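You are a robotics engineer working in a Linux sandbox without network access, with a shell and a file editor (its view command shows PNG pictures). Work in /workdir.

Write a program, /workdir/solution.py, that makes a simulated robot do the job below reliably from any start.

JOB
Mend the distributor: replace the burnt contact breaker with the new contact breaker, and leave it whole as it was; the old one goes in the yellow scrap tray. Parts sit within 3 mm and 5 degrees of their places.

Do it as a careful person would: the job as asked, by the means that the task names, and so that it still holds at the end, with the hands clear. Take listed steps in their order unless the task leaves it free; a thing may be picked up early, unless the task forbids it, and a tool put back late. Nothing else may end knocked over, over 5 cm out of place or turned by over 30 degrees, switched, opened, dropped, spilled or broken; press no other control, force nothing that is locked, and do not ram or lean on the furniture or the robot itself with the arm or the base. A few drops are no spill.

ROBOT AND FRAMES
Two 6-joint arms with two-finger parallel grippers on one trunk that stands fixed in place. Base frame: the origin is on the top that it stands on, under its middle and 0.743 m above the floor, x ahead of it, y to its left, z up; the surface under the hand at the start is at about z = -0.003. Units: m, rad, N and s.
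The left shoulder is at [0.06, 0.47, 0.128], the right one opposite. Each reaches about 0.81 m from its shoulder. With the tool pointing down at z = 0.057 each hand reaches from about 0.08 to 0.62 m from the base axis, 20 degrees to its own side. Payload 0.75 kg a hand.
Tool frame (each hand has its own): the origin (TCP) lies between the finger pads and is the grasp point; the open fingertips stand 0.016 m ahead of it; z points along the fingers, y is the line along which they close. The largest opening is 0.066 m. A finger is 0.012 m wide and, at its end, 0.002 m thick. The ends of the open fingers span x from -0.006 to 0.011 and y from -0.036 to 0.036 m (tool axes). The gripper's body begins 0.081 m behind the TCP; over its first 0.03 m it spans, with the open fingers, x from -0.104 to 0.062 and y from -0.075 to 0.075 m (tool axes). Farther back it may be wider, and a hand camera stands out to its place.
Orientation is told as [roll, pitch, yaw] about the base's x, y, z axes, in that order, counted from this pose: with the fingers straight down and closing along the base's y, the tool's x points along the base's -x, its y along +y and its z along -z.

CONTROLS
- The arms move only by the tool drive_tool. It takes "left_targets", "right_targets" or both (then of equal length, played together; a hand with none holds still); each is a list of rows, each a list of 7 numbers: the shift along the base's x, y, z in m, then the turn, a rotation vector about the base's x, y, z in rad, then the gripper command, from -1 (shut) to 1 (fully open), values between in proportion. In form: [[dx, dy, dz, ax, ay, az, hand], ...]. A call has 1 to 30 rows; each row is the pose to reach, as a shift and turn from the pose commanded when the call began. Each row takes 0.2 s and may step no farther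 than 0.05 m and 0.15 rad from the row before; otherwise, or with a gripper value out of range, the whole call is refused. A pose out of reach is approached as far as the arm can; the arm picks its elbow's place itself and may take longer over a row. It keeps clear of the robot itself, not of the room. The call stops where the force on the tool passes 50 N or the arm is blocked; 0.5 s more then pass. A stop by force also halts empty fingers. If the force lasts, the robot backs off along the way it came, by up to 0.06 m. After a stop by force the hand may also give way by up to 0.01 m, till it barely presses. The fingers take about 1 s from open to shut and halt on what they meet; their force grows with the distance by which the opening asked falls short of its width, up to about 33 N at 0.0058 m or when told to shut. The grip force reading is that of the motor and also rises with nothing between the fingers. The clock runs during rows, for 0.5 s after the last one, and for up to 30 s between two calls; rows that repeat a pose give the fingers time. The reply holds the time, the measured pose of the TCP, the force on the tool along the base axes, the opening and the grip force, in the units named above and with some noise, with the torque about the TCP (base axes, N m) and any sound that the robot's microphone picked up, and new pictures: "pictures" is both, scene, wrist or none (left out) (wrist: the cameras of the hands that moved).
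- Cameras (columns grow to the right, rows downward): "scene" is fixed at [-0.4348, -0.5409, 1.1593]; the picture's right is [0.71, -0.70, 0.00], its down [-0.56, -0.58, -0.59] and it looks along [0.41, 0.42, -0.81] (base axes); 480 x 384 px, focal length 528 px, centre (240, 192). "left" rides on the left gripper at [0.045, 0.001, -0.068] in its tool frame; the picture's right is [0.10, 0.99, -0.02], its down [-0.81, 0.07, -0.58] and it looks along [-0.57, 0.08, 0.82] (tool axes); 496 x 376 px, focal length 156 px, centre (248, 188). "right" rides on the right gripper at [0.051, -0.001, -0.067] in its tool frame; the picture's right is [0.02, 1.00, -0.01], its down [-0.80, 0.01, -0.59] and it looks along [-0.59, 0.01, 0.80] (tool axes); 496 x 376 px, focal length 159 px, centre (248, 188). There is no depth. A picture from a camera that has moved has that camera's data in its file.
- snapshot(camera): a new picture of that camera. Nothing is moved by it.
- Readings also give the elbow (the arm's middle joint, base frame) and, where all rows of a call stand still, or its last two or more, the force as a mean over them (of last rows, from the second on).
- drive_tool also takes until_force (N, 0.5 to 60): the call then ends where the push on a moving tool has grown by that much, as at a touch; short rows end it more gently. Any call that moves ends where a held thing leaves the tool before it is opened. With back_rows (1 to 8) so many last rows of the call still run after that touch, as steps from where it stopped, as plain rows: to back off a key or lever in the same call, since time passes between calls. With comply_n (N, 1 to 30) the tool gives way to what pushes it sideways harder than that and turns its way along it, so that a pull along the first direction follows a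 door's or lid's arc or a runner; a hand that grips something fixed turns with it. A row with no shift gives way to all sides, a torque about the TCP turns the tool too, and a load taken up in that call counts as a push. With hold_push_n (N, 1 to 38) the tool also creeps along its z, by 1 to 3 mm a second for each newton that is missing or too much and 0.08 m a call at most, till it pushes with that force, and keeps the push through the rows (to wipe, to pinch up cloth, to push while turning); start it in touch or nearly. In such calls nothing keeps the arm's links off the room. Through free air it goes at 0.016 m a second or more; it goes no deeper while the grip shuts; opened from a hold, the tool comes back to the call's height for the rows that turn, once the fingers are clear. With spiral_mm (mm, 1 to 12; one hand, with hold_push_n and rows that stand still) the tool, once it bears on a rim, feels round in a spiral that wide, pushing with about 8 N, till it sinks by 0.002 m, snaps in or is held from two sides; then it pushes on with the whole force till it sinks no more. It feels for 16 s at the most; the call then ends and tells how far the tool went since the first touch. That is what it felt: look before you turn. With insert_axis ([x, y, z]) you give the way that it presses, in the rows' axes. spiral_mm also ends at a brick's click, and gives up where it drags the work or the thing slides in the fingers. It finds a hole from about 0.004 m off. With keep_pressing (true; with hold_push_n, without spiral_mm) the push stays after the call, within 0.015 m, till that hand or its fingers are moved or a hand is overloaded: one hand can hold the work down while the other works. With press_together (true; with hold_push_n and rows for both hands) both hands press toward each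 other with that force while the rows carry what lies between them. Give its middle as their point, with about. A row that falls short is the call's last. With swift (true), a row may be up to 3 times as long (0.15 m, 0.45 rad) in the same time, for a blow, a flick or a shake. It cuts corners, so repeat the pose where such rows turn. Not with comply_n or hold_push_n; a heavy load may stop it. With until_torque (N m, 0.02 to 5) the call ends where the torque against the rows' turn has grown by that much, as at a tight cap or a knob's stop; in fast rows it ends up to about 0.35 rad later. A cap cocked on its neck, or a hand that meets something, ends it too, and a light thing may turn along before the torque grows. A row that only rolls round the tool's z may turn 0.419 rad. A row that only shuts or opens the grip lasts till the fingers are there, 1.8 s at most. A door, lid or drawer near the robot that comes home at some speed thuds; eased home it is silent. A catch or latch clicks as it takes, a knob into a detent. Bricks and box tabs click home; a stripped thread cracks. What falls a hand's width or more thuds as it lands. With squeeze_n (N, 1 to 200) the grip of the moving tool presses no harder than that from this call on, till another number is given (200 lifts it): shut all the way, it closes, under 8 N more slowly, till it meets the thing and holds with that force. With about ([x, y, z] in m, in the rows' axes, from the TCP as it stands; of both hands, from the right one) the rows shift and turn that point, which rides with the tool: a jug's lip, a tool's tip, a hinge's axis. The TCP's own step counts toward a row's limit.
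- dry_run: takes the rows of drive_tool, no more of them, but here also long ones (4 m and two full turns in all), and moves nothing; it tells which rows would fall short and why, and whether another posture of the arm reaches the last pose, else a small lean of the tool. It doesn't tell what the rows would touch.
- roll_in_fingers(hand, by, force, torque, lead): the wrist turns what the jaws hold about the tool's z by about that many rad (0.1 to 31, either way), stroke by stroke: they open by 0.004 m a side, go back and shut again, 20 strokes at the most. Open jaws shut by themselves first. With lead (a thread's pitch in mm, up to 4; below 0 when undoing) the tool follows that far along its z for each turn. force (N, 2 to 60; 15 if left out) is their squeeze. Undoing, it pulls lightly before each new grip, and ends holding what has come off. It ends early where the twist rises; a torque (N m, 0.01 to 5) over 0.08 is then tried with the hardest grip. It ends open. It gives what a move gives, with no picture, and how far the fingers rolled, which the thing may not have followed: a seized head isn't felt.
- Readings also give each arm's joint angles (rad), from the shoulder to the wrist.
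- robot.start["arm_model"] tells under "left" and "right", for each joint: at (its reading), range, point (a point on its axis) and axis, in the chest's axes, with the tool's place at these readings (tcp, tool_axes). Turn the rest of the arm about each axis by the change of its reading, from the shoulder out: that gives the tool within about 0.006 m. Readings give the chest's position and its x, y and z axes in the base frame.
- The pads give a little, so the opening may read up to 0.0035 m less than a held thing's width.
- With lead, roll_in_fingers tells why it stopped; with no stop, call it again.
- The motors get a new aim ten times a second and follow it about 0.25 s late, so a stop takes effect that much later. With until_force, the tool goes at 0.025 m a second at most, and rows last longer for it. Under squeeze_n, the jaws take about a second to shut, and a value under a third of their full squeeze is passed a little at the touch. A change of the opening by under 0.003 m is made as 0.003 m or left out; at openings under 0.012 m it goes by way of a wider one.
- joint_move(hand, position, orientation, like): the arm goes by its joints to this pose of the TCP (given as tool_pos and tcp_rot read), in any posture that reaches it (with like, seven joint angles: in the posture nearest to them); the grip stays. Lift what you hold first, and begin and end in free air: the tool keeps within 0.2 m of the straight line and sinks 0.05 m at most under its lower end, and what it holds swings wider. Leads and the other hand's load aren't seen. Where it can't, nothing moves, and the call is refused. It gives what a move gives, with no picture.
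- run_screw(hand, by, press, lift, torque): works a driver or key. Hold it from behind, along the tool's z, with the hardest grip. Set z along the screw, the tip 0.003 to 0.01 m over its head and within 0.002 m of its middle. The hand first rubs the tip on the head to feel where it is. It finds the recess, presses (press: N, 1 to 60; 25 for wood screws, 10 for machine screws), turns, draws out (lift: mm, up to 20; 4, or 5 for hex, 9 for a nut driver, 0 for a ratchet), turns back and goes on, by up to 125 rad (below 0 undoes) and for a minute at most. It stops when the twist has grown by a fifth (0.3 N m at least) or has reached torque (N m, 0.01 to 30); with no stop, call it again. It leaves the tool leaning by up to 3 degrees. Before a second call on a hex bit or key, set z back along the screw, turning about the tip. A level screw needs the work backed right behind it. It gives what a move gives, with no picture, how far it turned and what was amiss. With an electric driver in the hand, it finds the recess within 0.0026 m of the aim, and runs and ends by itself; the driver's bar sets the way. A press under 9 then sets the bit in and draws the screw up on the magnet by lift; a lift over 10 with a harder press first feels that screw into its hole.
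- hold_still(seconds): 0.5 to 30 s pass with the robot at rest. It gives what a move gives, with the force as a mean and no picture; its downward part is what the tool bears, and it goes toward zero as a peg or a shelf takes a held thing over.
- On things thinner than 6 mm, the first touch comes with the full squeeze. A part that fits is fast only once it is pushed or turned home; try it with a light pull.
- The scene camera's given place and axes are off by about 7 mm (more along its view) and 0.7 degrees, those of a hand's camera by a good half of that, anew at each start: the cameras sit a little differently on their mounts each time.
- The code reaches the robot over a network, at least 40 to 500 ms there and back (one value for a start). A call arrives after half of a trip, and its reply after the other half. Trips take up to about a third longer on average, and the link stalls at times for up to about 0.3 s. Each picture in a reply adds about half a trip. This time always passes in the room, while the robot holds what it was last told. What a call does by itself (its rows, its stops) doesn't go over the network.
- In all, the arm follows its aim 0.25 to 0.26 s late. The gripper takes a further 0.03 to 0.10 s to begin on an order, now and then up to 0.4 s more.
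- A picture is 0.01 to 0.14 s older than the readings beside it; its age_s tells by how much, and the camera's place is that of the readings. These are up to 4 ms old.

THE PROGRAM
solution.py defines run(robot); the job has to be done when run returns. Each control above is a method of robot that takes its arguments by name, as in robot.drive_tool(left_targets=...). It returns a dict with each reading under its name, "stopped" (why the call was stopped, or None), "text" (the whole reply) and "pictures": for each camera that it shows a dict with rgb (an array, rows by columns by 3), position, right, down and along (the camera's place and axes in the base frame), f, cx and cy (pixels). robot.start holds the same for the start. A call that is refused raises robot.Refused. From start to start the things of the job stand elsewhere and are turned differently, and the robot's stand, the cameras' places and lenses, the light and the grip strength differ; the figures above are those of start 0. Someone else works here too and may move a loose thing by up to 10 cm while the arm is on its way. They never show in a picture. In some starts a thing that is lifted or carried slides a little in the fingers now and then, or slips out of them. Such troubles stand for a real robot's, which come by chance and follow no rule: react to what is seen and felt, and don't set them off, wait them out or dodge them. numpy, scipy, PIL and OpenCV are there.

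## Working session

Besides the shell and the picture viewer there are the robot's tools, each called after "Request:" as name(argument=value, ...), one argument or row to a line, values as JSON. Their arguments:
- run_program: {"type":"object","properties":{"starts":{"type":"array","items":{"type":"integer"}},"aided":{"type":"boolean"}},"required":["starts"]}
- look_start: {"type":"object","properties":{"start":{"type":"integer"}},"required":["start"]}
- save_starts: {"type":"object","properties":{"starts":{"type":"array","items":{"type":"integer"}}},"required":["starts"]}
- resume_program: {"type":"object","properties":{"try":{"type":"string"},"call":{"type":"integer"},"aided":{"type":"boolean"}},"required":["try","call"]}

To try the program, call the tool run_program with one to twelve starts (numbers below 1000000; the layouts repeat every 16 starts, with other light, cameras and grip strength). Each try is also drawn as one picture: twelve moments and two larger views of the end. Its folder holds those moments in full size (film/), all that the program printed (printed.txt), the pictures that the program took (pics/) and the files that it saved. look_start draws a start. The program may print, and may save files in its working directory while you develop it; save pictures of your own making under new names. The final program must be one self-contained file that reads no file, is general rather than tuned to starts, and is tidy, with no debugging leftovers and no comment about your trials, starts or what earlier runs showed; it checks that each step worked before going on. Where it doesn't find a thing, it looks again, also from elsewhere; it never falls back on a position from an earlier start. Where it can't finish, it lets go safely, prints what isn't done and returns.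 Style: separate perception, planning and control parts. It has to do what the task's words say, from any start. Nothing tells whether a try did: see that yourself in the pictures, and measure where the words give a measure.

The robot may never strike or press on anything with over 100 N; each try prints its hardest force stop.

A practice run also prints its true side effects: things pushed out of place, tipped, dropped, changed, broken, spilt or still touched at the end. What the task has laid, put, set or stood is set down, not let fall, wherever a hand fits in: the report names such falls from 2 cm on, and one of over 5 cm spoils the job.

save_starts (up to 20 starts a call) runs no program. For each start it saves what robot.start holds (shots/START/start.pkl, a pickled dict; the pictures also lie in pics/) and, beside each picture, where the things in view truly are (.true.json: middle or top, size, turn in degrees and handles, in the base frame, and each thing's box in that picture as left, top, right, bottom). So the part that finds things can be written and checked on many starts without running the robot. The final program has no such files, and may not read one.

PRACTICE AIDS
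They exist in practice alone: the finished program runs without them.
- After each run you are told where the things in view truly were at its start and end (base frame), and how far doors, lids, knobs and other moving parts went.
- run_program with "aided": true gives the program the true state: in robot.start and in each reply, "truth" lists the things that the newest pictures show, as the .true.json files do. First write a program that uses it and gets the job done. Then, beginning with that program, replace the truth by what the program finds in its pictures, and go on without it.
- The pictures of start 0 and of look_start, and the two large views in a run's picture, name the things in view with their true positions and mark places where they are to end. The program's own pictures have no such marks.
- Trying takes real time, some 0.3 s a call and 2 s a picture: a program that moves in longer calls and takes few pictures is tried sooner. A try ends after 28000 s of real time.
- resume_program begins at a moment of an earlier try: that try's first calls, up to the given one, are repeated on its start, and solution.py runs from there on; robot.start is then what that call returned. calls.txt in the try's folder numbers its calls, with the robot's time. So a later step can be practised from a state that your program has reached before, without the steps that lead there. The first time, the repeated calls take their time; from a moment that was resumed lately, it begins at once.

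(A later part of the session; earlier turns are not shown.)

View /workdir/runs/002_start0/film.png

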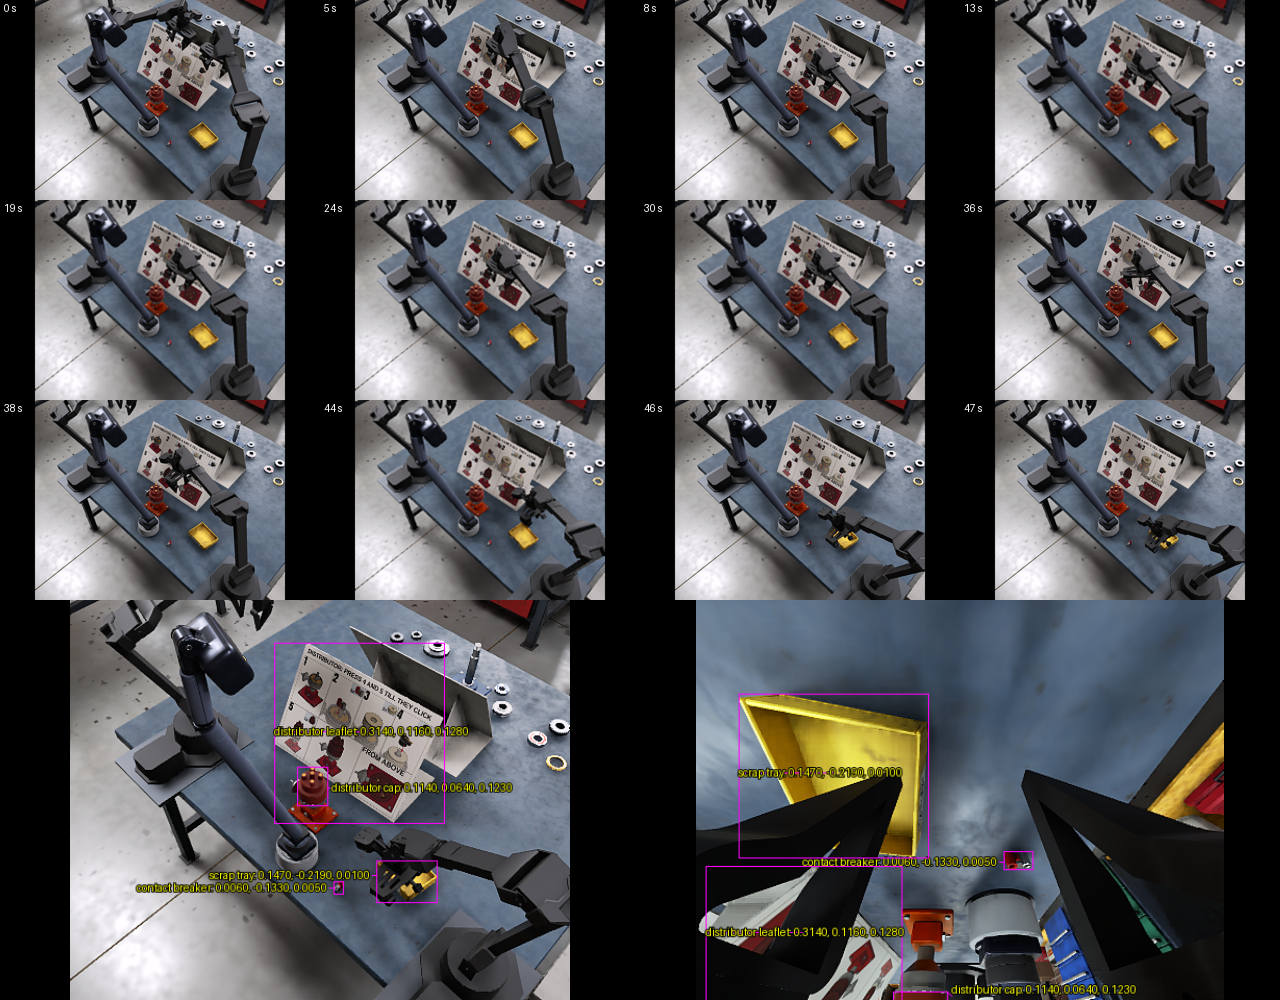

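```bash
cd /workdir && python3 -c "
import pickle,numpy as np
L=pickle.load(open('runs/002_start0/log.pkl','rb'))
for d in L[4:32]: print(d['time_s'],d['right_tool_pos'],d['right_tcp_rot'],d['right_joint angles'],d['right_contact_force'],d['right_gripper_width'])
"
cat > tile.py <<'EOF'
import sys
from PIL import Image, ImageDraw
def tile(files,out='view/a.png',cols=4,scale=1.0,crop=None,labels=None):
    ims=[Image.open(f).convert('RGB') if isinstance(f,str) else Image.fromarray(f) for f in files]
    if crop: ims=[i.crop(crop) for i in ims]
    w=int(max(i.width for i in ims)*scale); h=int(max(i.height for i in ims)*scale)
    cols=min(cols,len(ims))
    W=Image.new('RGB',(w*cols,h*((len(ims)+cols-1)//cols)))
    for k,i in enumerate(ims):
        i=i.resize((int(i.width*scale),int(i.height*scale)),Image.BICUBIC)
        t=labels[k] if labels else (files[k].split('/')[-1] if isinstance(files[k],str) else str(k))
        ImageDraw.Draw(i).text((2,2),t,fill=(0,255,0))
        W.paste(i,((k%cols)*w,(k//cols)*h))
    W.save(out)
if __name__=='__main__':
    import argparse
    a=argparse.ArgumentParser(); a.add_argument('files',nargs='+'); a.add_argument('-o',default='view/a.png'); a.add_argument('-c',type=int,default=4); a.add_argument('-s',type=float,default=1); a.add_argument('--crop')
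    a=a.parse_args(); tile(a.files,a.o,a.c,a.s,tuple(map(int,a.crop.split(','))) if a.crop else None)
EOF
python3 tile.py runs/002_start0/pics/{004,033,034,036,038,039}_right.png -c 3
```

```text
6.5 [0.1751, -0.0202, 0.2294] [-0.023, 0.007, 0.005] [1.319, 0.407, 0.0, 1.0, 0.002, 1.759, 1.314] [2.9, 11.0, 3.6] 0.066
7.7 [0.1746, -0.0224, 0.185] [-0.023, 0.007, 0.004] [1.319, 0.38, 0.0, 1.189, 0.002, 1.595, 1.314] [2.3, 10.1, 1.4] 0.066
8.8 [0.1747, -0.0224, 0.1846] [-0.023, 0.007, 0.004] [1.319, 0.38, 0.0, 1.19, 0.002, 1.593, 1.314] [2.0, 6.9, 0.4] 0.066
9.8 [0.1753, -0.0225, 0.1846] [-0.023, 0.007, 0.005] [1.318, 0.38, 0.0, 1.19, 0.002, 1.593, 1.312] [2.8, 9.0, 2.0] 0.066
10.7 [0.1761, -0.0229, 0.1844] [-0.023, 0.007, 0.005] [1.316, 0.38, 0.0, 1.19, 0.002, 1.593, 1.311] [2.6, 7.5, 1.4] 0.066
11.6 [0.1775, -0.0232, 0.1847] [-0.023, 0.007, 0.005] [1.312, 0.38, 0.0, 1.19, 0.002, 1.593, 1.307] [-0.4, 1.6, -2.4] 0.066
12.5 [0.1778, -0.0232, 0.1849] [-0.023, 0.007, 0.005] [1.312, 0.38, 0.0, 1.19, 0.002, 1.593, 1.307] [-0.9, -1.3, -2.5] 0.066
13.4 [0.1788, -0.023, 0.1853] [-0.019, 0.005, 0.005] [1.311, 0.38, 0.0, 1.189, 0.002, 1.593, 1.306] [-1.5, -2.8, -3.4] 0.066
14.4 [0.1791, -0.0228, 0.1857] [-0.017, 0.005, 0.005] [1.311, 0.38, 0.0, 1.187, 0.002, 1.593, 1.304] [-1.5, -2.9, -3.3] 0.066
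15.3 [0.1792, -0.0219, 0.1884] [-0.014, 0.005, 0.005] [1.311, 0.38, 0.0, 1.18, 0.002, 1.597, 1.304] [-0.9, -4.2, -2.4] 0.066
16.2 [0.1795, -0.0206, 0.1915] [-0.007, 0.002, 0.006] [1.311, 0.38, 0.0, 1.168, 0.002, 1.6, 1.304] [-1.9, -6.8, -3.3] 0.066
17.1 [0.1796, -0.0202, 0.1924] [-0.006, 0.002, 0.005] [1.311, 0.38, 0.0, 1.166, 0.002, 1.602, 1.304] [-1.7, -7.7, -3.3] 0.066
18.1 [0.1797, -0.0199, 0.1933] [-0.004, 0.002, 0.005] [1.311, 0.38, 0.0, 1.162, 0.002, 1.602, 1.304] [-1.2, -8.2, -3.7] 0.066
19.0 [0.1801, -0.0181, 0.1933] [-0.004, 0.002, 0.005] [1.311, 0.387, 0.0, 1.152, 0.002, 1.606, 1.304] [-1.9, -8.4, -3.2] 0.066
19.9 [0.1804, -0.0178, 0.1942] [-0.004, 0.002, 0.005] [1.311, 0.389, 0.0, 1.145, 0.002, 1.611, 1.304] [-2.3, -8.1, -3.5] 0.066
20.8 [0.1806, -0.0179, 0.1951] [-0.004, 0.002, 0.005] [1.311, 0.389, 0.0, 1.141, 0.002, 1.614, 1.304] [-2.2, -7.9, -3.8] 0.066
21.7 [0.1803, -0.0174, 0.196] [-0.004, 0.002, 0.005] [1.311, 0.391, 0.0, 1.136, 0.002, 1.618, 1.304] [-1.5, -7.8, -3.5] 0.066
22.7 [0.1803, -0.0172, 0.1968] [-0.004, 0.002, 0.005] [1.311, 0.393, 0.0, 1.133, 0.002, 1.621, 1.304] [-2.5, -8.3, -2.3] 0.066
23.6 [0.1802, -0.0175, 0.1968] [-0.006, 0.002, 0.005] [1.311, 0.393, 0.0, 1.133, 0.002, 1.623, 1.304] [-1.3, -6.8, -2.9] 0.066
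24.5 [0.1802, -0.0177, 0.1973] [-0.006, 0.002, 0.005] [1.311, 0.393, 0.0, 1.131, 0.002, 1.625, 1.304] [-1.7, -7.2, -4.4] 0.066
25.4 [0.1802, -0.0177, 0.1973] [-0.006, 0.002, 0.005] [1.311, 0.393, 0.0, 1.131, 0.002, 1.627, 1.304] [0.6, 0.2, 1.3] 0.066
26.3 [0.1803, -0.018, 0.196] [-0.009, 0.004, 0.005] [1.311, 0.393, 0.0, 1.134, 0.002, 1.623, 1.306] [1.5, 4.9, 2.6] 0.066
27.3 [0.1794, -0.0195, 0.1912] [-0.016, 0.005, 0.006] [1.311, 0.393, 0.0, 1.15, 0.002, 1.616, 1.306] [3.1, 7.7, 2.1] 0.066
28.2 [0.1786, -0.0203, 0.1876] [-0.021, 0.007, 0.005] [1.312, 0.393, 0.0, 1.162, 0.002, 1.609, 1.307] [3.0, 9.3, 2.0] 0.066
29.1 [0.1778, -0.0207, 0.1863] [-0.023, 0.007, 0.005] [1.314, 0.391, 0.0, 1.169, 0.002, 1.606, 1.309] [3.1, 9.6, 2.8] 0.066
30.1 [0.1763, -0.0221, 0.1862] [-0.023, 0.007, 0.005] [1.316, 0.382, 0.0, 1.182, 0.002, 1.6, 1.311] [2.7, 9.8, 2.3] 0.066
31.8 [0.1758, -0.0222, 0.1856] [-0.018, 0.005, 0.004] [1.318, 0.379, 0.0, 1.192, 0.002, 1.59, 1.312] [2.7, 9.7, 2.2] 0.0
33.4 [0.1762, -0.0236, 0.1854] [-0.023, 0.004, 0.003] [1.318, 0.379, 0.0, 1.192, -0.002, 1.595, 1.312] [1.1, 1.3, -1.0] 0.033
```

View /workdir/view/a.png

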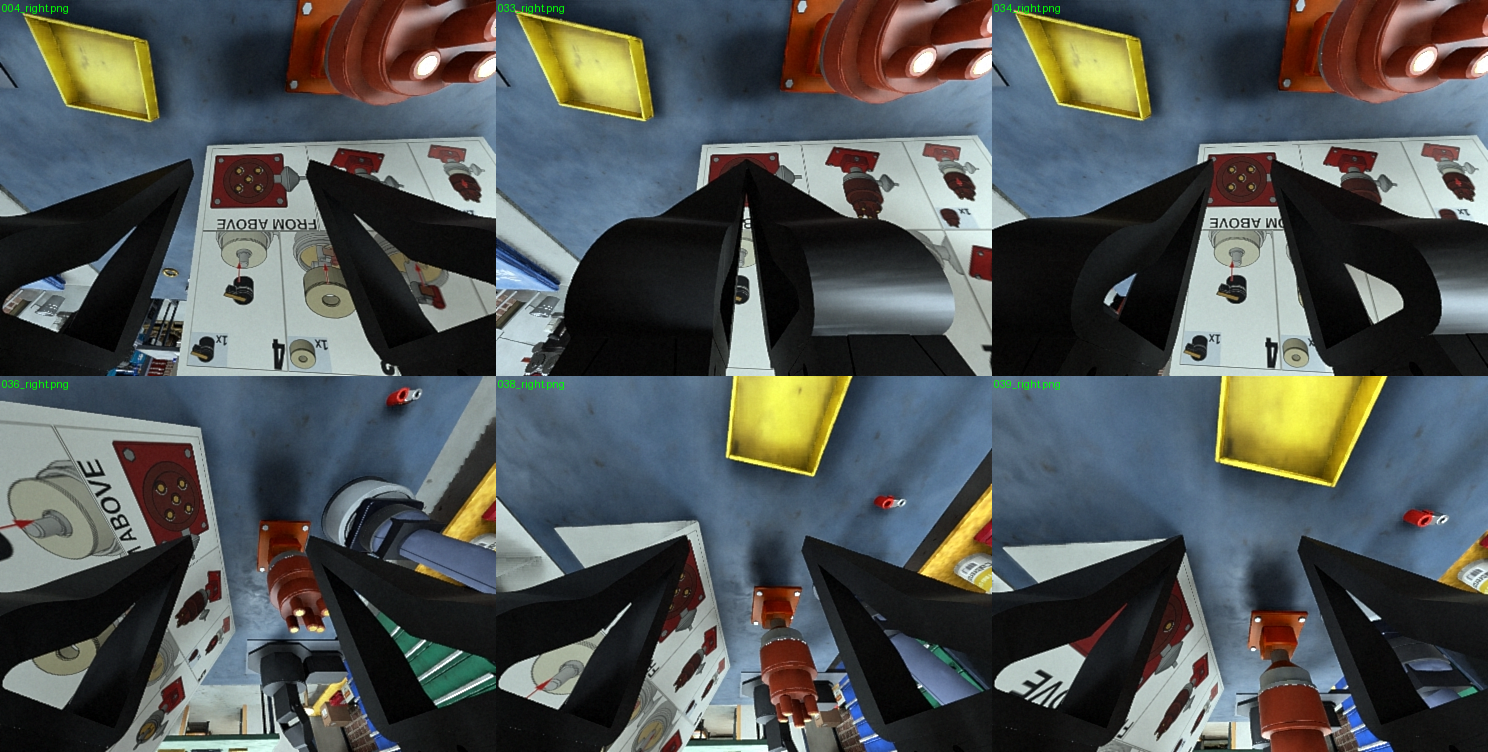

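Request:
save_starts(
  starts=[16,17,18,19,20,21,22,23,24,25,26,27,28,29,30,31],
)

```text
shots/16: start.pkl, pics/000_scene.true.json, pics/000_right.true.json, pics/000_left.true.json
shots/17: start.pkl, pics/000_scene.true.json, pics/000_right.true.json, pics/000_left.true.json
shots/18: start.pkl, pics/000_scene.true.json, pics/000_right.true.json, pics/000_left.true.json
shots/19: start.pkl, pics/000_scene.true.json, pics/000_right.true.json, pics/000_left.true.json
shots/20: start.pkl, pics/000_scene.true.json, pics/000_right.true.json, pics/000_left.true.json
shots/21: start.pkl, pics/000_scene.true.json, pics/000_right.true.json, pics/000_left.true.json
shots/22: start.pkl, pics/000_scene.true.json, pics/000_right.true.json, pics/000_left.true.json
shots/23: start.pkl, pics/000_scene.true.json, pics/000_right.true.json, pics/000_left.true.json
shots/24: start.pkl, pics/000_scene.true.json, pics/000_right.true.json, pics/000_left.true.json
shots/25: start.pkl, pics/000_scene.true.json, pics/000_right.true.json, pics/000_left.true.json
shots/26: start.pkl, pics/000_scene.true.json, pics/000_right.true.json, pics/000_left.true.json
shots/27: start.pkl, pics/000_scene.true.json, pics/000_right.true.json, pics/000_left.true.json
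shots/28: start.pkl, pics/000_scene.true.json, pics/000_right.true.json, pics/000_left.true.json
shots/29: start.pkl, pics/000_scene.true.json, pics/000_right.true.json, pics/000_left.true.json
shots/30: start.pkl, pics/000_scene.true.json, pics/000_right.true.json, pics/000_left.true.json
shots/31: start.pkl, pics/000_scene.true.json, pics/000_right.true.json, pics/000_left.true.json
```

```bash
cd /workdir && python3 -c "
import json
for s0 in range(16):
  for s in (s0,s0+16):
    T={}
    for c in ('scene','left','right'):
        for x in json.load(open(f'shots/{s}/pics/000_{c}.true.json'))['things']: T.setdefault(x['name'],x)
    o=f'{s:2d} '
    for n in ('distributor cap','contact breaker','scrap tray','distributor leaflet'):
        x=T.get(n)
        o+=(' | %.3f %.3f y%4d s%.3f'%(x['centre'][0],x['centre'][1],x['yaw'],x['size'][0])+(' T%d'%x['tilt'] if x['tilt'] else '') if x else ' | -')
    print(o,[k for k in T if k not in ('distributor cap','contact breaker','scrap tray','distributor leaflet','yellow scrap tray','mainshaft leaflet') and T[k].get('centre',[1])[0]<0.45])
"

```

```text
 0  | 0.114 0.064 y -89 s0.075 | 0.006 -0.133 y-175 s0.026 | 0.147 -0.219 y -98 s0.111 | 0.314 0.116 y -85 s0.416 []
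16  | 0.114 0.064 y -89 s0.075 | 0.006 -0.133 y-175 s0.026 | 0.147 -0.219 y -98 s0.111 | 0.314 0.116 y -85 s0.416 []
 1  | 0.148 0.026 y -91 s0.082 | 0.014 -0.219 y  69 s0.028 | 0.179 -0.251 y-103 s0.121 | 0.359 0.054 y -87 s0.404 []
17  | 0.148 0.026 y -91 s0.082 | 0.014 -0.219 y  69 s0.028 | 0.179 -0.251 y-103 s0.121 | 0.359 0.054 y -87 s0.404 []
 2  | 0.137 0.080 y -85 s0.082 | 0.016 -0.123 y 135 s0.029 | 0.157 -0.193 y -99 s0.120 | 0.349 0.066 y -92 s0.396 []
18  | 0.137 0.080 y -85 s0.082 | 0.016 -0.123 y 135 s0.029 | 0.157 -0.193 y -99 s0.120 | 0.349 0.066 y -92 s0.396 []
 3  | 0.120 -0.028 y -89 s0.080 | 0.018 -0.106 y-134 s0.028 | 0.166 -0.285 y -95 s0.129 | - []
19  | 0.120 -0.028 y -89 s0.080 | 0.018 -0.106 y-134 s0.028 | 0.166 -0.285 y -95 s0.129 | - []
 4  | 0.114 0.022 y -92 s0.087 | 0.047 0.082 y  55 s0.030 | 0.036 -0.207 y -77 s0.116 | 0.304 0.024 y -99 s0.427 []
20  | 0.114 0.022 y -92 s0.087 | - | 0.036 -0.207 y -77 s0.116 | 0.304 0.024 y -99 s0.427 []
 5  | 0.135 0.011 y -86 s0.086 | 0.208 -0.047 y  27 s0.030 | 0.193 -0.262 y -93 s0.124 | 0.345 -0.002 y -88 s0.409 []
21  | 0.135 0.011 y -86 s0.086 | 0.208 -0.047 y  27 s0.030 | 0.193 -0.262 y -93 s0.124 | 0.345 -0.002 y -88 s0.409 []
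 6  | 0.143 0.056 y -90 s0.084 | - | 0.139 -0.220 y -91 s0.120 | 0.336 0.087 y -95 s0.395 []
22  | 0.143 0.056 y -90 s0.084 | 0.045 0.059 y   3 s0.029 | 0.139 -0.220 y -91 s0.120 | 0.336 0.087 y -95 s0.395 []
 7  | 0.096 0.056 y -90 s0.081 | 0.171 0.110 y-116 s0.028 | - | 0.314 -0.004 y -91 s0.416 []
23  | 0.096 0.056 y -90 s0.081 | 0.171 0.110 y-116 s0.028 | - | 0.314 -0.004 y -91 s0.416 []
 8  | 0.130 0.079 y -90 s0.081 | 0.192 -0.020 y 101 s0.028 | 0.162 -0.170 y -97 s0.129 | 0.354 0.081 y -90 s0.416 []
24  | 0.130 0.079 y -90 s0.081 | 0.192 -0.020 y 101 s0.028 | - | 0.354 0.081 y -90 s0.416 []
 9  | 0.112 0.074 y -95 s0.077 | 0.185 0.156 y-152 s0.027 | - | - []
25  | 0.112 0.074 y -95 s0.077 | 0.185 0.156 y-152 s0.027 | - | 0.325 -0.002 y -94 s0.425 []
10  | 0.116 0.023 y -92 s0.077 | 0.134 -0.150 y 138 s0.027 | 0.134 -0.244 y -94 s0.118 | 0.318 -0.110 y -99 s0.389 []
26  | 0.116 0.023 y -92 s0.077 | 0.134 -0.150 y 138 s0.027 | 0.134 -0.244 y -94 s0.118 | 0.318 -0.110 y -99 s0.389 []
11  | 0.121 0.077 y -88 s0.079 | 0.086 -0.093 y  46 s0.027 | 0.162 -0.193 y -92 s0.128 | 0.326 -0.011 y -83 s0.439 []
27  | 0.121 0.077 y -88 s0.079 | 0.086 -0.093 y  46 s0.027 | 0.162 -0.193 y -92 s0.128 | 0.326 -0.011 y -83 s0.439 []
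12  | 0.083 0.066 y -87 s0.078 | 0.142 0.019 y -73 s0.027 | 0.077 -0.185 y-117 s0.124 | 0.273 0.213 y -85 s0.396 []
28  | 0.083 0.066 y -87 s0.078 | 0.142 0.019 y -73 s0.027 | 0.077 -0.185 y-117 s0.124 | 0.273 0.213 y -85 s0.396 []
13  | 0.143 0.070 y -95 s0.077 | 0.076 -0.092 y -20 s0.027 | 0.087 -0.174 y  10 s0.116 | 0.369 0.166 y -93 s0.404 []
29  | 0.143 0.070 y -95 s0.077 | 0.076 -0.092 y -20 s0.027 | 0.087 -0.174 y  10 s0.116 | 0.369 0.167 y -93 s0.404 []
14  | 0.123 0.040 y -91 s0.077 | 0.070 -0.075 y 112 s0.027 | 0.154 -0.236 y-102 s0.124 | 0.306 0.073 y -97 s0.405 []
30  | 0.123 0.040 y -91 s0.077 | 0.070 -0.075 y 112 s0.027 | 0.154 -0.236 y-102 s0.124 | 0.306 0.073 y -97 s0.405 []
15  | 0.100 0.064 y -85 s0.078 | 0.091 0.214 y 105 s0.027 | - | 0.323 0.048 y -85 s0.420 []
31  | 0.100 0.064 y -85 s0.078 | 0.091 0.214 y 105 s0.027 | - | 0.323 0.048 y -85 s0.420 []
```

```bash
cd /workdir && cat > lib0.py <<'EOF'
import numpy as np, pickle, os, time
from scipy.spatial.transform import Rotation as Rot
R0=np.diag([-1.,1.,-1.])
LOG=[]
def rot(rpy): return Rot.from_euler('xyz',rpy).as_matrix()@R0
def rv(w): return Rot.from_rotvec(w).as_matrix()
def lg(R): return Rot.from_matrix(R).as_rotvec()
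J6=[0,1,3,4,5,6]
class Kin:
    def __init__(s,start,h):
        m=start['arm_model'][h]; c=np.array([0,0,0.128])
        s.at=np.array(m['at'])[J6]; s.rng=np.array(m['range'])[J6]
        s.pt=np.array(m['point'])[J6]+c; a=np.array(m['axis'])[J6]; s.ax=a/np.linalg.norm(a,axis=1)[:,None]
        s.tcp=np.array(m['tcp'])+c; s.R=Rot.from_matrix(np.array(m['tool_axes']).T).as_matrix()
    def fk(s,q,jac=False):
        R=np.eye(3); t=np.zeros(3); P=[];A=[]
        Rs=rv(s.ax*(q-s.at)[:,None])
        for i in range(6):
            P.append(R@s.pt[i]+t); A.append(R@s.ax[i])
            t=t+R@(s.pt[i]-Rs[i]@s.pt[i]); R=R@Rs[i]
        p=R@s.tcp+t; R=R@s.R
        if not jac: return p,R
        A=np.array(A);P=np.array(P)
        return p,R,np.vstack([np.cross(A,p-P).T,A.T])
    def ik(s,p,R,q):
        q=np.array(q,float)
        for i in range(60):
            p0,Rr,J=s.fk(q,True); e=np.r_[p-p0,lg(R@Rr.T)]
            if np.abs(e).max()<1e-6: break
            d=np.linalg.solve(J.T@J+1e-6*np.eye(6),J.T@e); d*=min(1,0.3/np.abs(d).max())
            q=np.clip(q+d,s.rng[:,0],s.rng[:,1])
        return q,np.abs(e).max()<1e-4
class Arm:
    def __init__(s,robot,h,start=None):
        s.r=robot; s.h=h; s.k=Kin(start or robot.start,h); s.upd(robot.start); s.cp=s.p.copy(); s.cR=s.R.copy(); s.g=1.
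    def upd(s,d):
        s.d=d; s.p=np.array(d[s.h+'_tool_pos']); s.R=rot(d[s.h+'_tcp_rot']); LOG.append(d)
        s.qr=np.array(d[s.h+'_joint angles'])[J6]; s.q=s.k.ik(s.p,s.R,s.qr)[0]
        s.F=np.array(d[s.h+'_contact_force']); s.M=np.array(d[s.h+'_moment']); s.w=d[s.h+'_gripper_width']
        s.tau=s.k.fk(s.q,True)[2].T@np.r_[s.F,s.M]
    def go(s,p,R=None,g=None,step=0.03,pics='none',say=True,hold=0,**k):
        p=np.array(p,float); R=s.cR if R is None else R
        if g is not None: s.g=g
        dp=p-s.cp; w=lg(R@s.cR.T)
        n=int(min(30-hold,max(1,np.ceil(np.linalg.norm(dp)/step),np.ceil(np.linalg.norm(w)/0.12))))
        rows=[[*map(float,dp*(i+1)/n),*map(float,w*(i+1)/n),s.g] for i in range(n)]
        d=s.r.drive_tool(**{s.h+'_targets':rows+rows[-1:]*hold},pictures=pics,**k)
        s.cp=p; s.cR=R; d['cmd']=(s.h,p,R); s.upd(d)
        if say: print(s.h,'t',d['time_s'],'p',s.p,'err',((s.p-p)*1000).round(1),np.degrees(lg(s.R@R.T)).round(1),'F',s.F,'w',s.w,d['stopped'],[l for l in d['text'].split('\n') if not l.startswith(('left_','right_','chest','time_s')) and 'joints allow' not in l])
        return d
EOF
cat > solution.py <<'EOF'
import sys; sys.path.insert(0,'/workdir')
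from lib0 import *
def run(robot):
    T={t['name']:t for t in robot.start['truth']}
    c=np.array(T['distributor cap']['centre']); top=T['distributor cap']['foot_top_z'][1]
    A=Arm(robot,'left'); B=Arm(robot,'right')
    print(A.q-A.qr)
    B.go([0.25,-0.42,0.33],rot([0,0,0]))
    A.go([0.18,0.17,0.3],rot([0,0,-0.8]))
    A.go([c[0],c[1],top+0.06],rot([0,0,-1.57]),pics='wrist')
    q0=A.k.ik(A.cp,A.cR,A.q)[0]
    rec=[]
    for j in range(6):
        st=0.003 if j in(1,2) else 0.002
        for k in list(range(1,7))+list(range(5,-7,-1))+list(range(-5,1)):
            q=q0.copy(); q[j]+=k*st
            A.go(*A.k.fk(q),say=False,pics='wrist' if k in(6,-6) else 'none')
            rec.append((j,q,A.q.copy(),A.qr.copy(),A.tau.copy()))
    for yaw in (-1.57,-0.8,0,0.8,1.57):
        A.go([c[0],c[1]+0.01,top+0.06],rot([0,0,yaw]),pics='wrist')
        A.go([c[0],c[1]+0.01,top+0.035],pics='wrist')
    pickle.dump(rec,open('rec.pkl','wb'))
    pickle.dump(LOG,open('log.pkl','wb'))
EOF
```

```text
(no output)
```

Request:
run_program(
  starts=[0,6,13],
  aided=true,
)

```text
start 0: the program ran to its end; ended at 157 s after 157 calls; force stops 0; side effects: none; picture: runs/004_start0/film.png
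truly, at the start (base frame, m): contact breaker middle [0.006, -0.133, 0.005], turned -175.0 degrees; distributor cap middle [0.114, 0.064, 0.123], turned -89.0 degrees; yellow scrap tray top [0.147, -0.219, 0.001], turned -98.0 degrees; distributor leaflet middle [0.314, 0.116, 0.128], turned -85.0 degrees; scrap tray middle [0.147, -0.219, 0.01], turned -98.0 degrees; mainshaft leaflet middle [0.549, 0.095, 0.128], turned 95.0 degrees
truly, at the end (base frame, m): contact breaker middle [0.006, -0.133, 0.005], turned -175.0 degrees; distributor cap middle [0.114, 0.064, 0.123], turned -89.0 degrees; yellow scrap tray top [0.147, -0.219, 0.001], turned -98.0 degrees; distributor leaflet middle [0.314, 0.116, 0.128], turned -85.0 degrees; scrap tray middle [0.147, -0.219, 0.01], turned -98.0 degrees
[ 0.00031444  0.00123016 -0.00374551 -0.0002224   0.00216229 -0.00061379]
right t 2.6 p [ 0.2507 -0.4196  0.3339] err [0.7 0.4 3.9] [ 0.8 -0.1 -0.2] F [4.2 0.7 2.6] w 0.066 None []
left t 4.8 p [0.1796 0.169  0.2999] err [-0.4 -1.  -0.1] [0.2 0.9 0.2] F [ 1.3 -6.5  3.4] w 0.066 None []
left t 6.9 p [0.1135 0.0705 0.2244] err [-0.5  6.5  1.4] [0.5 1.2 0.5] F [-1.5  6.1 -2.1] w 0.066 None []
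left t 142.5 p [0.1116 0.0743 0.2193] err [-2.4  0.3 -3.7] [ 1.3  1.3 -0.3] F [ 0.  -8.6  2.2] w 0.066 None []
left t 143.6 p [0.1115 0.0747 0.1954] err [-2.5  0.7 -2.6] [ 1.2  1.3 -0.1] F [ 1.2 -6.9  1.1] w 0.066 None []
left t 145.8 p [0.1131 0.0755 0.2155] err [-0.9  1.5 -7.5] [ 0.9  0.6 -0.3] F [ 0.1 -2.3 -1.7] w 0.066 None []
left t 146.8 p [0.113  0.075  0.1959] err [-1.   1.  -2.1] [ 0.4  0.5 -0.1] F [ 1.1 -7.2  1.8] w 0.066 None []
left t 149.0 p [0.1133 0.0766 0.2178] err [-0.7  2.6 -5.2] [ 1.  -0.2 -0.2] F [ 1.1 -1.1 -3.7] w 0.066 None []
left t 150.1 p [0.1132 0.0757 0.1969] err [-0.8  1.7 -1.1] [ 0.6 -0.3 -0.2] F [ 0.8 -6.5  2. ] w 0.066 None []
left t 152.3 p [0.1138 0.0767 0.2214] err [-0.2  2.7 -1.6] [ 1.3 -0.9 -0.1] F [ 0.   3.8 -3.6] w 0.066 None []
left t 153.3 p [0.1137 0.0757 0.1995] err [-0.3  1.7  1.5] [ 0.8 -1.  -0.1] F [ 1.  -3.2  1.1] w 0.066 None []
left t 155.8 p [0.113  0.0775 0.2249] err [-1.   3.5  1.9] [ 1.6 -0.9 -0.1] F [-0.9  5.9 -2.5] w 0.066 None []
left t 157.0 p [0.1128 0.0765 0.2022] err [-1.2  2.5  4.2] [ 1.3 -0.9  0. ] F [ 1.  -1.9  2.4] w 0.066 None []

start 6: the program ran to its end; ended at 134 s after 157 calls; force stops 0; side effects: none; picture: runs/004_start6/film.png
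truly, at the start (base frame, m): distributor cap middle [0.143, 0.056, 0.14], turned -90.0 degrees; yellow scrap tray top [0.139, -0.22, 0.002], turned -91.0 degrees; distributor leaflet middle [0.336, 0.087, 0.122], turned -95.0 degrees; scrap tray middle [0.139, -0.22, 0.01], turned -91.0 degrees; mainshaft leaflet middle [0.606, 0.055, 0.122], turned 91.0 degrees
truly, at the end (base frame, m): contact breaker middle [0.045, 0.059, 0.007], turned 3.0 degrees; distributor cap middle [0.143, 0.056, 0.14], turned -90.0 degrees; yellow scrap tray top [0.139, -0.22, 0.002], turned -91.0 degrees; distributor leaflet middle [0.336, 0.087, 0.122], turned -95.0 degrees; scrap tray middle [0.139, -0.22, 0.01], turned -91.0 degrees
[-0.00054959  0.00131595 -0.00258035 -0.00052344  0.00300671 -0.00079967]
right t 2.8 p [ 0.2513 -0.4211  0.3349] err [ 1.3 -1.1  4.9] [ 0.6 -0.4  0. ] F [2.7 1.1 3.3] w 0.0661 None []
left t 4.8 p [0.182  0.1694 0.3001] err [ 2.  -0.6  0.1] [0.  0.9 0.6] F [ 2.6 -5.5  4.3] w 0.0661 None []
left t 6.7 p [0.1416 0.06   0.2422] err [-1.4  4.  -0.8] [0.9 1.3 0.4] F [-1.2  6.6 -3.3] w 0.0661 None []
left t 121.2 p [0.1401 0.0651 0.2381] err [-2.9 -0.9 -4.9] [ 1.1  1.4 -0.2] F [ 2.3 -7.4  3.4] w 0.0661 None []
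left t 122.0 p [0.1408 0.0663 0.2136] err [-2.2  0.3 -4.4] [ 1.2  1.5 -0.3] F [ 2.6 -8.4  2. ] w 0.0661 None []
left t 124.0 p [0.1433 0.0677 0.2354] err [ 0.3  1.7 -7.6] [ 1.1  0.8 -0.1] F [ 1.2 -0.6 -3.4] w 0.0661 None []
left t 124.8 p [0.1435 0.0669 0.2139] err [ 0.5  0.9 -4.1] [0.7 0.7 0.1] F [ 2.2 -9.1  2.6] w 0.0661 None []
left t 127.0 p [0.1426 0.068  0.2396] err [-0.4  2.  -3.4] [ 0.7 -0.2  0.2] F [-0.4  0.  -2.5] w 0.0661 None []
left t 127.8 p [0.1429 0.0668 0.2148] err [-0.1  0.8 -3.2] [ 0.7 -0.2  0.2] F [ 1.5 -6.   2.9] w 0.0661 None []
left t 129.9 p [0.143  0.0686 0.2394] err [ 0.   2.6 -3.6] [ 1.1 -0.9 -0.2] F [-0.7  4.  -3. ] w 0.0661 None []
left t 130.7 p [0.1425 0.0676 0.2161] err [-0.5  1.6 -1.9] [ 1.1 -0.9 -0.2] F [ 1.5 -6.5  2.9] w 0.0661 None []
left t 132.7 p [0.1419 0.0691 0.2439] err [-1.1  3.1  0.9] [ 1.7 -0.8 -0.1] F [-1.   6.7 -3.9] w 0.0661 None []
left t 133.5 p [0.1422 0.0676 0.2198] err [-0.8  1.6  1.8] [ 1.7 -0.8 -0.1] F [ 0.9 -2.8  2.1] w 0.0661 None []

start 13: the program ran to its end; ended at 180 s after 157 calls; force stops 0; side effects: none; picture: runs/004_start13/film.png
truly, at the start (base frame, m): contact breaker middle [0.076, -0.092, 0.001], turned -20.0 degrees; distributor cap middle [0.143, 0.07, 0.122], turned -95.0 degrees; yellow scrap tray top [0.087, -0.174, -0.004], turned 10.0 degrees; distributor leaflet middle [0.369, 0.166, 0.119], turned -93.0 degrees; scrap tray middle [0.087, -0.174, 0.004], turned 10.0 degrees; mainshaft leaflet middle [0.578, 0.032, 0.119], turned 85.0 degrees
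truly, at the end (base frame, m): contact breaker middle [0.076, -0.092, 0.001], turned -20.0 degrees; distributor cap middle [0.143, 0.07, 0.122], turned -95.0 degrees; yellow scrap tray top [0.087, -0.174, -0.004], turned 10.0 degrees; distributor leaflet middle [0.369, 0.166, 0.119], turned -93.0 degrees; scrap tray middle [0.087, -0.174, 0.004], turned 10.0 degrees
[ 0.00043655  0.00023668  0.00133986 -0.00017479 -0.00058879 -0.00137346]
right t 2.9 p [ 0.252  -0.4203  0.3348] err [ 2.  -0.3  4.8] [ 0.5 -0.  -0.3] F [4.4 1.4 4. ] w 0.066 None []
left t 5.1 p [0.1813 0.1692 0.2998] err [ 1.3 -0.8 -0.2] [0.2 0.6 0.5] F [ 1.7 -5.5  3.7] w 0.066 None []
left t 7.5 p [0.1423 0.0743 0.2236] err [-0.7  4.3  0.6] [0.8 0.9 0.7] F [-1.7  5.3 -1.8] w 0.066 None []
left t 163.8 p [0.1422 0.0793 0.2178] err [-0.8 -0.7 -5.2] [1.1 1.3 0.2] F [ 1.3 -7.7  2.5] w 0.066 None []
left t 165.1 p [0.1426 0.0808 0.1936] err [-0.4  0.8 -4.4] [0.9 1.1 0.2] F [ 1.9 -7.1  1.5] w 0.066 None []
left t 167.5 p [0.1433 0.0812 0.2147] err [ 0.3  1.2 -8.3] [1.1 0.8 0.2] F [ 0.9 -2.1 -4.6] w 0.066 None []
left t 168.7 p [0.1437 0.08   0.1964] err [ 0.7  0.  -1.6] [0.5 0.6 0.2] F [ 1.3 -5.   2. ] w 0.066 None []
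left t 171.1 p [0.1429 0.0811 0.2154] err [-0.1  1.1 -7.6] [ 1.2 -0.1  0. ] F [ 0.4 -1.3 -3.1] w 0.066 None []
left t 172.4 p [0.1429 0.0805 0.1964] err [-0.1  0.5 -1.6] [ 0.7 -0.2  0. ] F [ 1.  -6.7  1.1] w 0.066 None []
left t 174.8 p [0.1423 0.0815 0.2192] err [-0.7  1.5 -3.8] [ 1.5 -0.7 -0.3] F [-0.9  2.3 -3.5] w 0.066 None []
left t 176.0 p [0.1422 0.0804 0.199 ] err [-0.8  0.4  1. ] [ 1.1 -0.8 -0.2] F [ 0.8 -4.   1.3] w 0.066 None []
left t 178.5 p [0.1417 0.0823 0.2228] err [-1.3  2.3 -0.2] [ 1.7 -0.5 -0.4] F [-1.7  4.6 -2.5] w 0.066 None []
left t 179.7 p [0.1417 0.0814 0.2015] err [-1.3  1.4  3.5] [ 1.3 -0.6 -0.4] F [ 1.5 -0.9  1.9] w 0.066 None []
```

```bash
ls /workdir/runs; python3 -c "import matplotlib; print(matplotlib.__version__)"; pip list 2>/dev/null | head -40
```

```text
002_start0
004_start0
004_start13
004_start6Traceback (most recent call last):
  File "<string>", line 1, in <module>
    import matplotlib; print(matplotlib.__version__)
    ^^^^^^^^^^^^^^^^^
ModuleNotFoundError: No module named 'matplotlib'
```

```bash
cd /workdir && cat > plot.py <<'EOF'
import numpy as np, cv2
COL=[(200,0,0),(0,150,0),(0,0,220),(200,120,0),(160,0,160),(0,160,160),(0,0,0)]
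def panel(series,title='',w=320,h=260,lines=True):
    im=np.full((h,w,3),255,np.uint8)
    X=np.concatenate([np.asarray(s[0],float) for s in series]);Y=np.concatenate([np.asarray(s[1],float) for s in series])
    x0,x1,y0,y1=X.min(),X.max()+1e-9,Y.min(),Y.max()+1e-9
    f=lambda x,y:(int(35+(x-x0)/(x1-x0)*(w-45)),int(h-20-(y-y0)/(y1-y0)*(h-40)))
    if y0<0<y1: cv2.line(im,f(x0,0),f(x1,0),(200,200,200))
    if x0<0<x1: cv2.line(im,f(0,y0),f(0,y1),(200,200,200))
    for k,(x,y) in enumerate(series):
        P=[f(a,b) for a,b in zip(x,y)]
        for i,p in enumerate(P):
            cv2.circle(im,p,2,COL[k%7],-1)
            if i and lines: cv2.line(im,P[i-1],p,COL[k%7])
    for t,p in ((title,(60,12)),('%.3g'%y1,(0,24)),('%.3g'%y0,(0,h-22)),('%.3g'%x0,(30,h-5)),('%.3g'%x1,(w-45,h-5))): cv2.putText(im,t,p,0,0.4,(0,0,0))
    return im
def sheet(ps,cols,out='view/a.png'):
    ps=list(ps)+[np.full_like(ps[0],255)]*((-len(ps))%cols)
    cv2.imwrite(out,np.vstack([np.hstack(ps[i:i+cols]) for i in range(0,len(ps),cols)])[:,:,::-1])
EOF
python3 -c "
from plot import *
import pickle
R=[pickle.load(open(f'runs/004_start{s}/rec.pkl','rb')) for s in (0,6,13)]
ps=[]
for j in range(6):
    S=[]
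    for r in R:
        r=[x for x in r if x[0]==j]; q0=r[-1][1][j]
        S.append(([1000*(x[1][j]-q0) for x in r],[1000*(x[2][j]-q0) for x in r]))
    ps.append(panel(S,f'j{j} q vs cmd',w=260))
for j in range(6):
    S=[]
    for r in R:
        r=[x for x in r if x[0]==j]
        S.append(([1000*(x[1][j]-x[2][j]) for x in r],[x[4][j] for x in r]))
    ps.append(panel(S,f'j{j} tau vs cmd-q',w=260))
sheet(ps,6)
"; ls runs/004_start0/pics | grep left.png | tr '\n' ' '; python3 tile.py $(ls runs/004_start0/pics/*left.png | tail -10 | sed -n '1p;2p;6p;10p') $(ls runs/004_start6/pics/*left.png | tail -10 | sed -n '1p;2p;6p;10p') -o view/b.png
```

```text
000_left.png 003_left.png 010_left.png 024_left.png 038_left.png 052_left.png 066_left.png 080_left.png 094_left.png 108_left.png 122_left.png 136_left.png 150_left.png 164_left.png 171_left.png 173_left.png 174_left.png 175_left.png 176_left.png 177_left.png 179_left.png 180_left.png 181_left.png 182_left.png 
```

View /workdir/view/a.png

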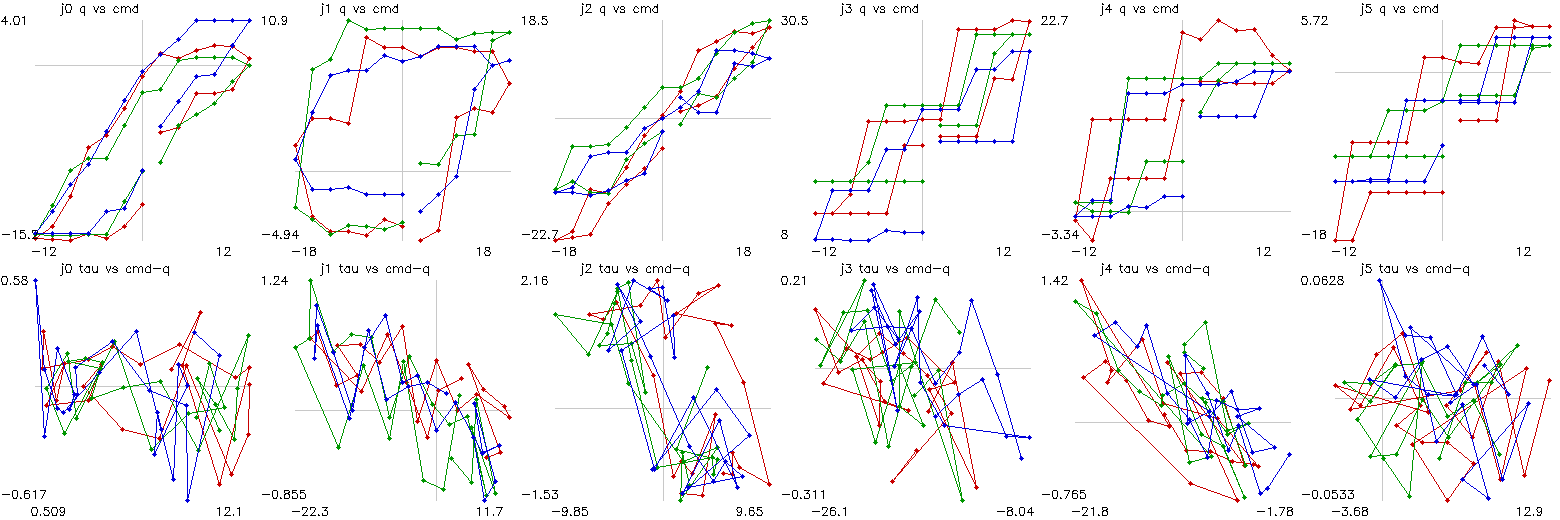

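View /workdir/view/b.png

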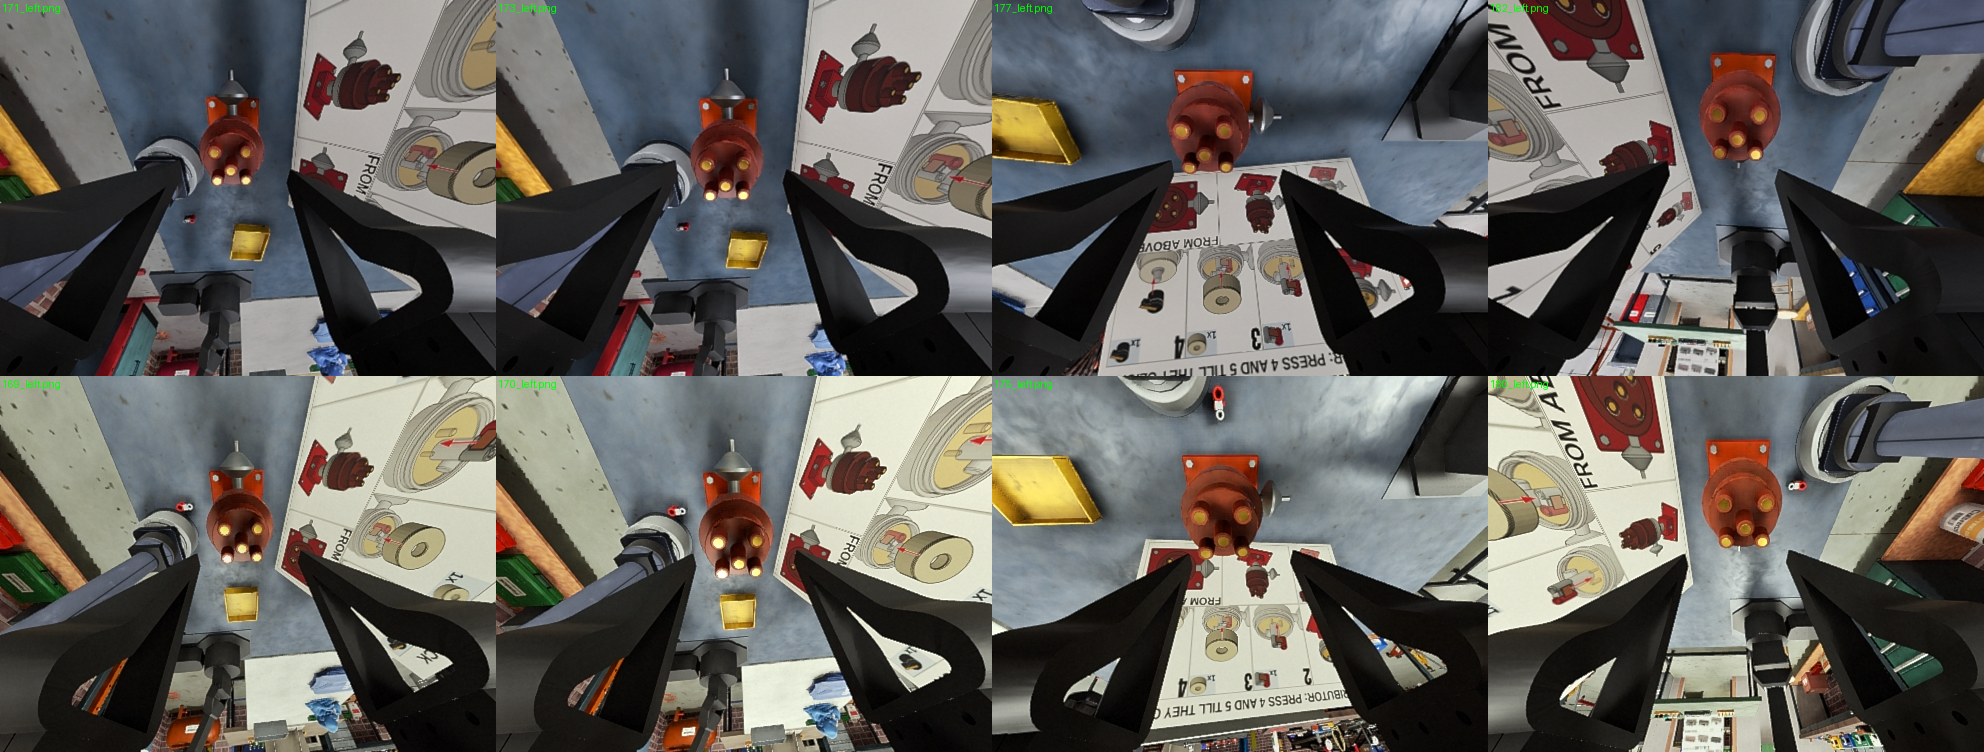

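```bash
cd /workdir && cat > solution.py <<'EOF'
import sys; sys.path.insert(0,'/workdir')
from lib0 import *
def run(robot):
    so=sys.stdout; sys.stdout=open('out.txt','w',buffering=1)
    T={t['name']:t for t in robot.start['truth']}
    c=np.array(T['distributor cap']['centre']); top=T['distributor cap']['foot_top_z'][1]
    A=Arm(robot,'left'); B=Arm(robot,'right')
    B.go([0.2,-0.42,0.3],rot([0,0,0]))
    rng=np.random.default_rng(0)
    for a,sg in ((A,1),(B,-1)):
        a.go([0.15,sg*0.2,0.3],rot([0,0,0]),pics='wrist')
        yaw=0
        for i in range(30):
            yaw=np.clip(yaw+rng.uniform(-.8,.8),-1.6,1.6)
            if i<14: p=[rng.uniform(.11,.16),sg*rng.uniform(0.02,.15),top+rng.uniform(.04,.07)]
            elif i==14: p=[0.1,sg*.22,top+.05]
            else: p=[rng.uniform(.03,.13),sg*rng.uniform(0.21,.27),rng.uniform(.06,.16)]
            R=rot([rng.uniform(-.15,.15),rng.uniform(-.15,.15),yaw])
            if not a.k.ik(np.array(p),R,a.q)[1]: continue
            a.go(p,R,pics='wrist',hold=1)
        a.go([0.1,sg*0.25,0.25],rot([0,0,0]),pics='wrist')
        a.go([0.2,sg*0.42,0.3],rot([0,0,0]))
    pickle.dump(LOG,open('log.pkl','wb')); sys.stdout=so
EOF
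```

```text
(no output)
```

Request:
run_program(
  starts=[0,6,13,17],
  aided=true,
)

```text
start 0: the program ran to its end; ended at 127 s after 67 calls; force stops 0; side effects: none; picture: runs/005_start0/film.png
truly, at the start (base frame, m): contact breaker middle [0.006, -0.133, 0.005], turned -175.0 degrees; distributor cap middle [0.114, 0.064, 0.123], turned -89.0 degrees; yellow scrap tray top [0.147, -0.219, 0.001], turned -98.0 degrees; distributor leaflet middle [0.314, 0.116, 0.128], turned -85.0 degrees; scrap tray middle [0.147, -0.219, 0.01], turned -98.0 degrees; mainshaft leaflet middle [0.549, 0.095, 0.128], turned 95.0 degrees
truly, at the end (base frame, m): contact breaker middle [0.006, -0.133, 0.005], turned -175.0 degrees; distributor cap middle [0.114, 0.064, 0.123], turned -89.0 degrees; yellow scrap tray top [0.147, -0.219, 0.001], turned -98.0 degrees; scrap tray middle [0.147, -0.219, 0.01], turned -98.0 degrees; distributor leaflet middle [0.314, 0.116, 0.128], turned -85.0 degrees

start 6: the program ran to its end; ended at 113 s after 67 calls; force stops 0; side effects: none; picture: runs/005_start6/film.png
truly, at the start (base frame, m): distributor cap middle [0.143, 0.056, 0.14], turned -90.0 degrees; yellow scrap tray top [0.139, -0.22, 0.002], turned -91.0 degrees; distributor leaflet middle [0.336, 0.087, 0.122], turned -95.0 degrees; scrap tray middle [0.139, -0.22, 0.01], turned -91.0 degrees; mainshaft leaflet middle [0.606, 0.055, 0.122], turned 91.0 degrees
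truly, at the end (base frame, m): contact breaker middle [0.045, 0.059, 0.007], turned 3.0 degrees; distributor cap middle [0.143, 0.056, 0.14], turned -90.0 degrees; yellow scrap tray top [0.139, -0.22, 0.002], turned -91.0 degrees; scrap tray middle [0.139, -0.22, 0.01], turned -91.0 degrees; distributor leaflet middle [0.336, 0.087, 0.122], turned -95.0 degrees

start 13: the program ran to its end; ended at 140 s after 67 calls; force stops 0; side effects: none; picture: runs/005_start13/film.png
truly, at the start (base frame, m): contact breaker middle [0.076, -0.092, 0.001], turned -20.0 degrees; distributor cap middle [0.143, 0.07, 0.122], turned -95.0 degrees; yellow scrap tray top [0.087, -0.174, -0.004], turned 10.0 degrees; distributor leaflet middle [0.369, 0.166, 0.119], turned -93.0 degrees; scrap tray middle [0.087, -0.174, 0.004], turned 10.0 degrees; mainshaft leaflet middle [0.578, 0.032, 0.119], turned 85.0 degrees
truly, at the end (base frame, m): contact breaker middle [0.076, -0.092, 0.001], turned -20.0 degrees; distributor cap middle [0.143, 0.07, 0.122], turned -95.0 degrees; yellow scrap tray top [0.087, -0.174, -0.004], turned 10.0 degrees; distributor leaflet middle [0.369, 0.166, 0.119], turned -93.0 degrees; scrap tray middle [0.087, -0.174, 0.004], turned 10.0 degrees

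start 17: the program ran to its end; ended at 122 s after 67 calls; force stops 0; side effects: none; picture: runs/005_start17/film.png
truly, at the start (base frame, m): contact breaker middle [0.014, -0.219, 0.002], turned 69.0 degrees; distributor cap middle [0.148, 0.026, 0.132], turned -91.0 degrees; yellow scrap tray top [0.179, -0.251, -0.002], turned -103.0 degrees; scrap tray middle [0.179, -0.251, 0.007], turned -103.0 degrees; distributor leaflet middle [0.359, 0.054, 0.121], turned -87.0 degrees
truly, at the end (base frame, m): contact breaker middle [0.014, -0.219, 0.002], turned 69.0 degrees; distributor cap middle [0.148, 0.026, 0.132], turned -91.0 degrees; yellow scrap tray top [0.179, -0.251, -0.002], turned -103.0 degrees; scrap tray middle [0.179, -0.251, 0.007], turned -103.0 degrees
```

```bash
cd /workdir; ls runs; grep -v "None \[\]" runs/005*/out.txt | cut -c1-400 | head
```

```text
002_start0
004_start0
004_start13
004_start6
005_start0
005_start13
005_start17
005_start6
```

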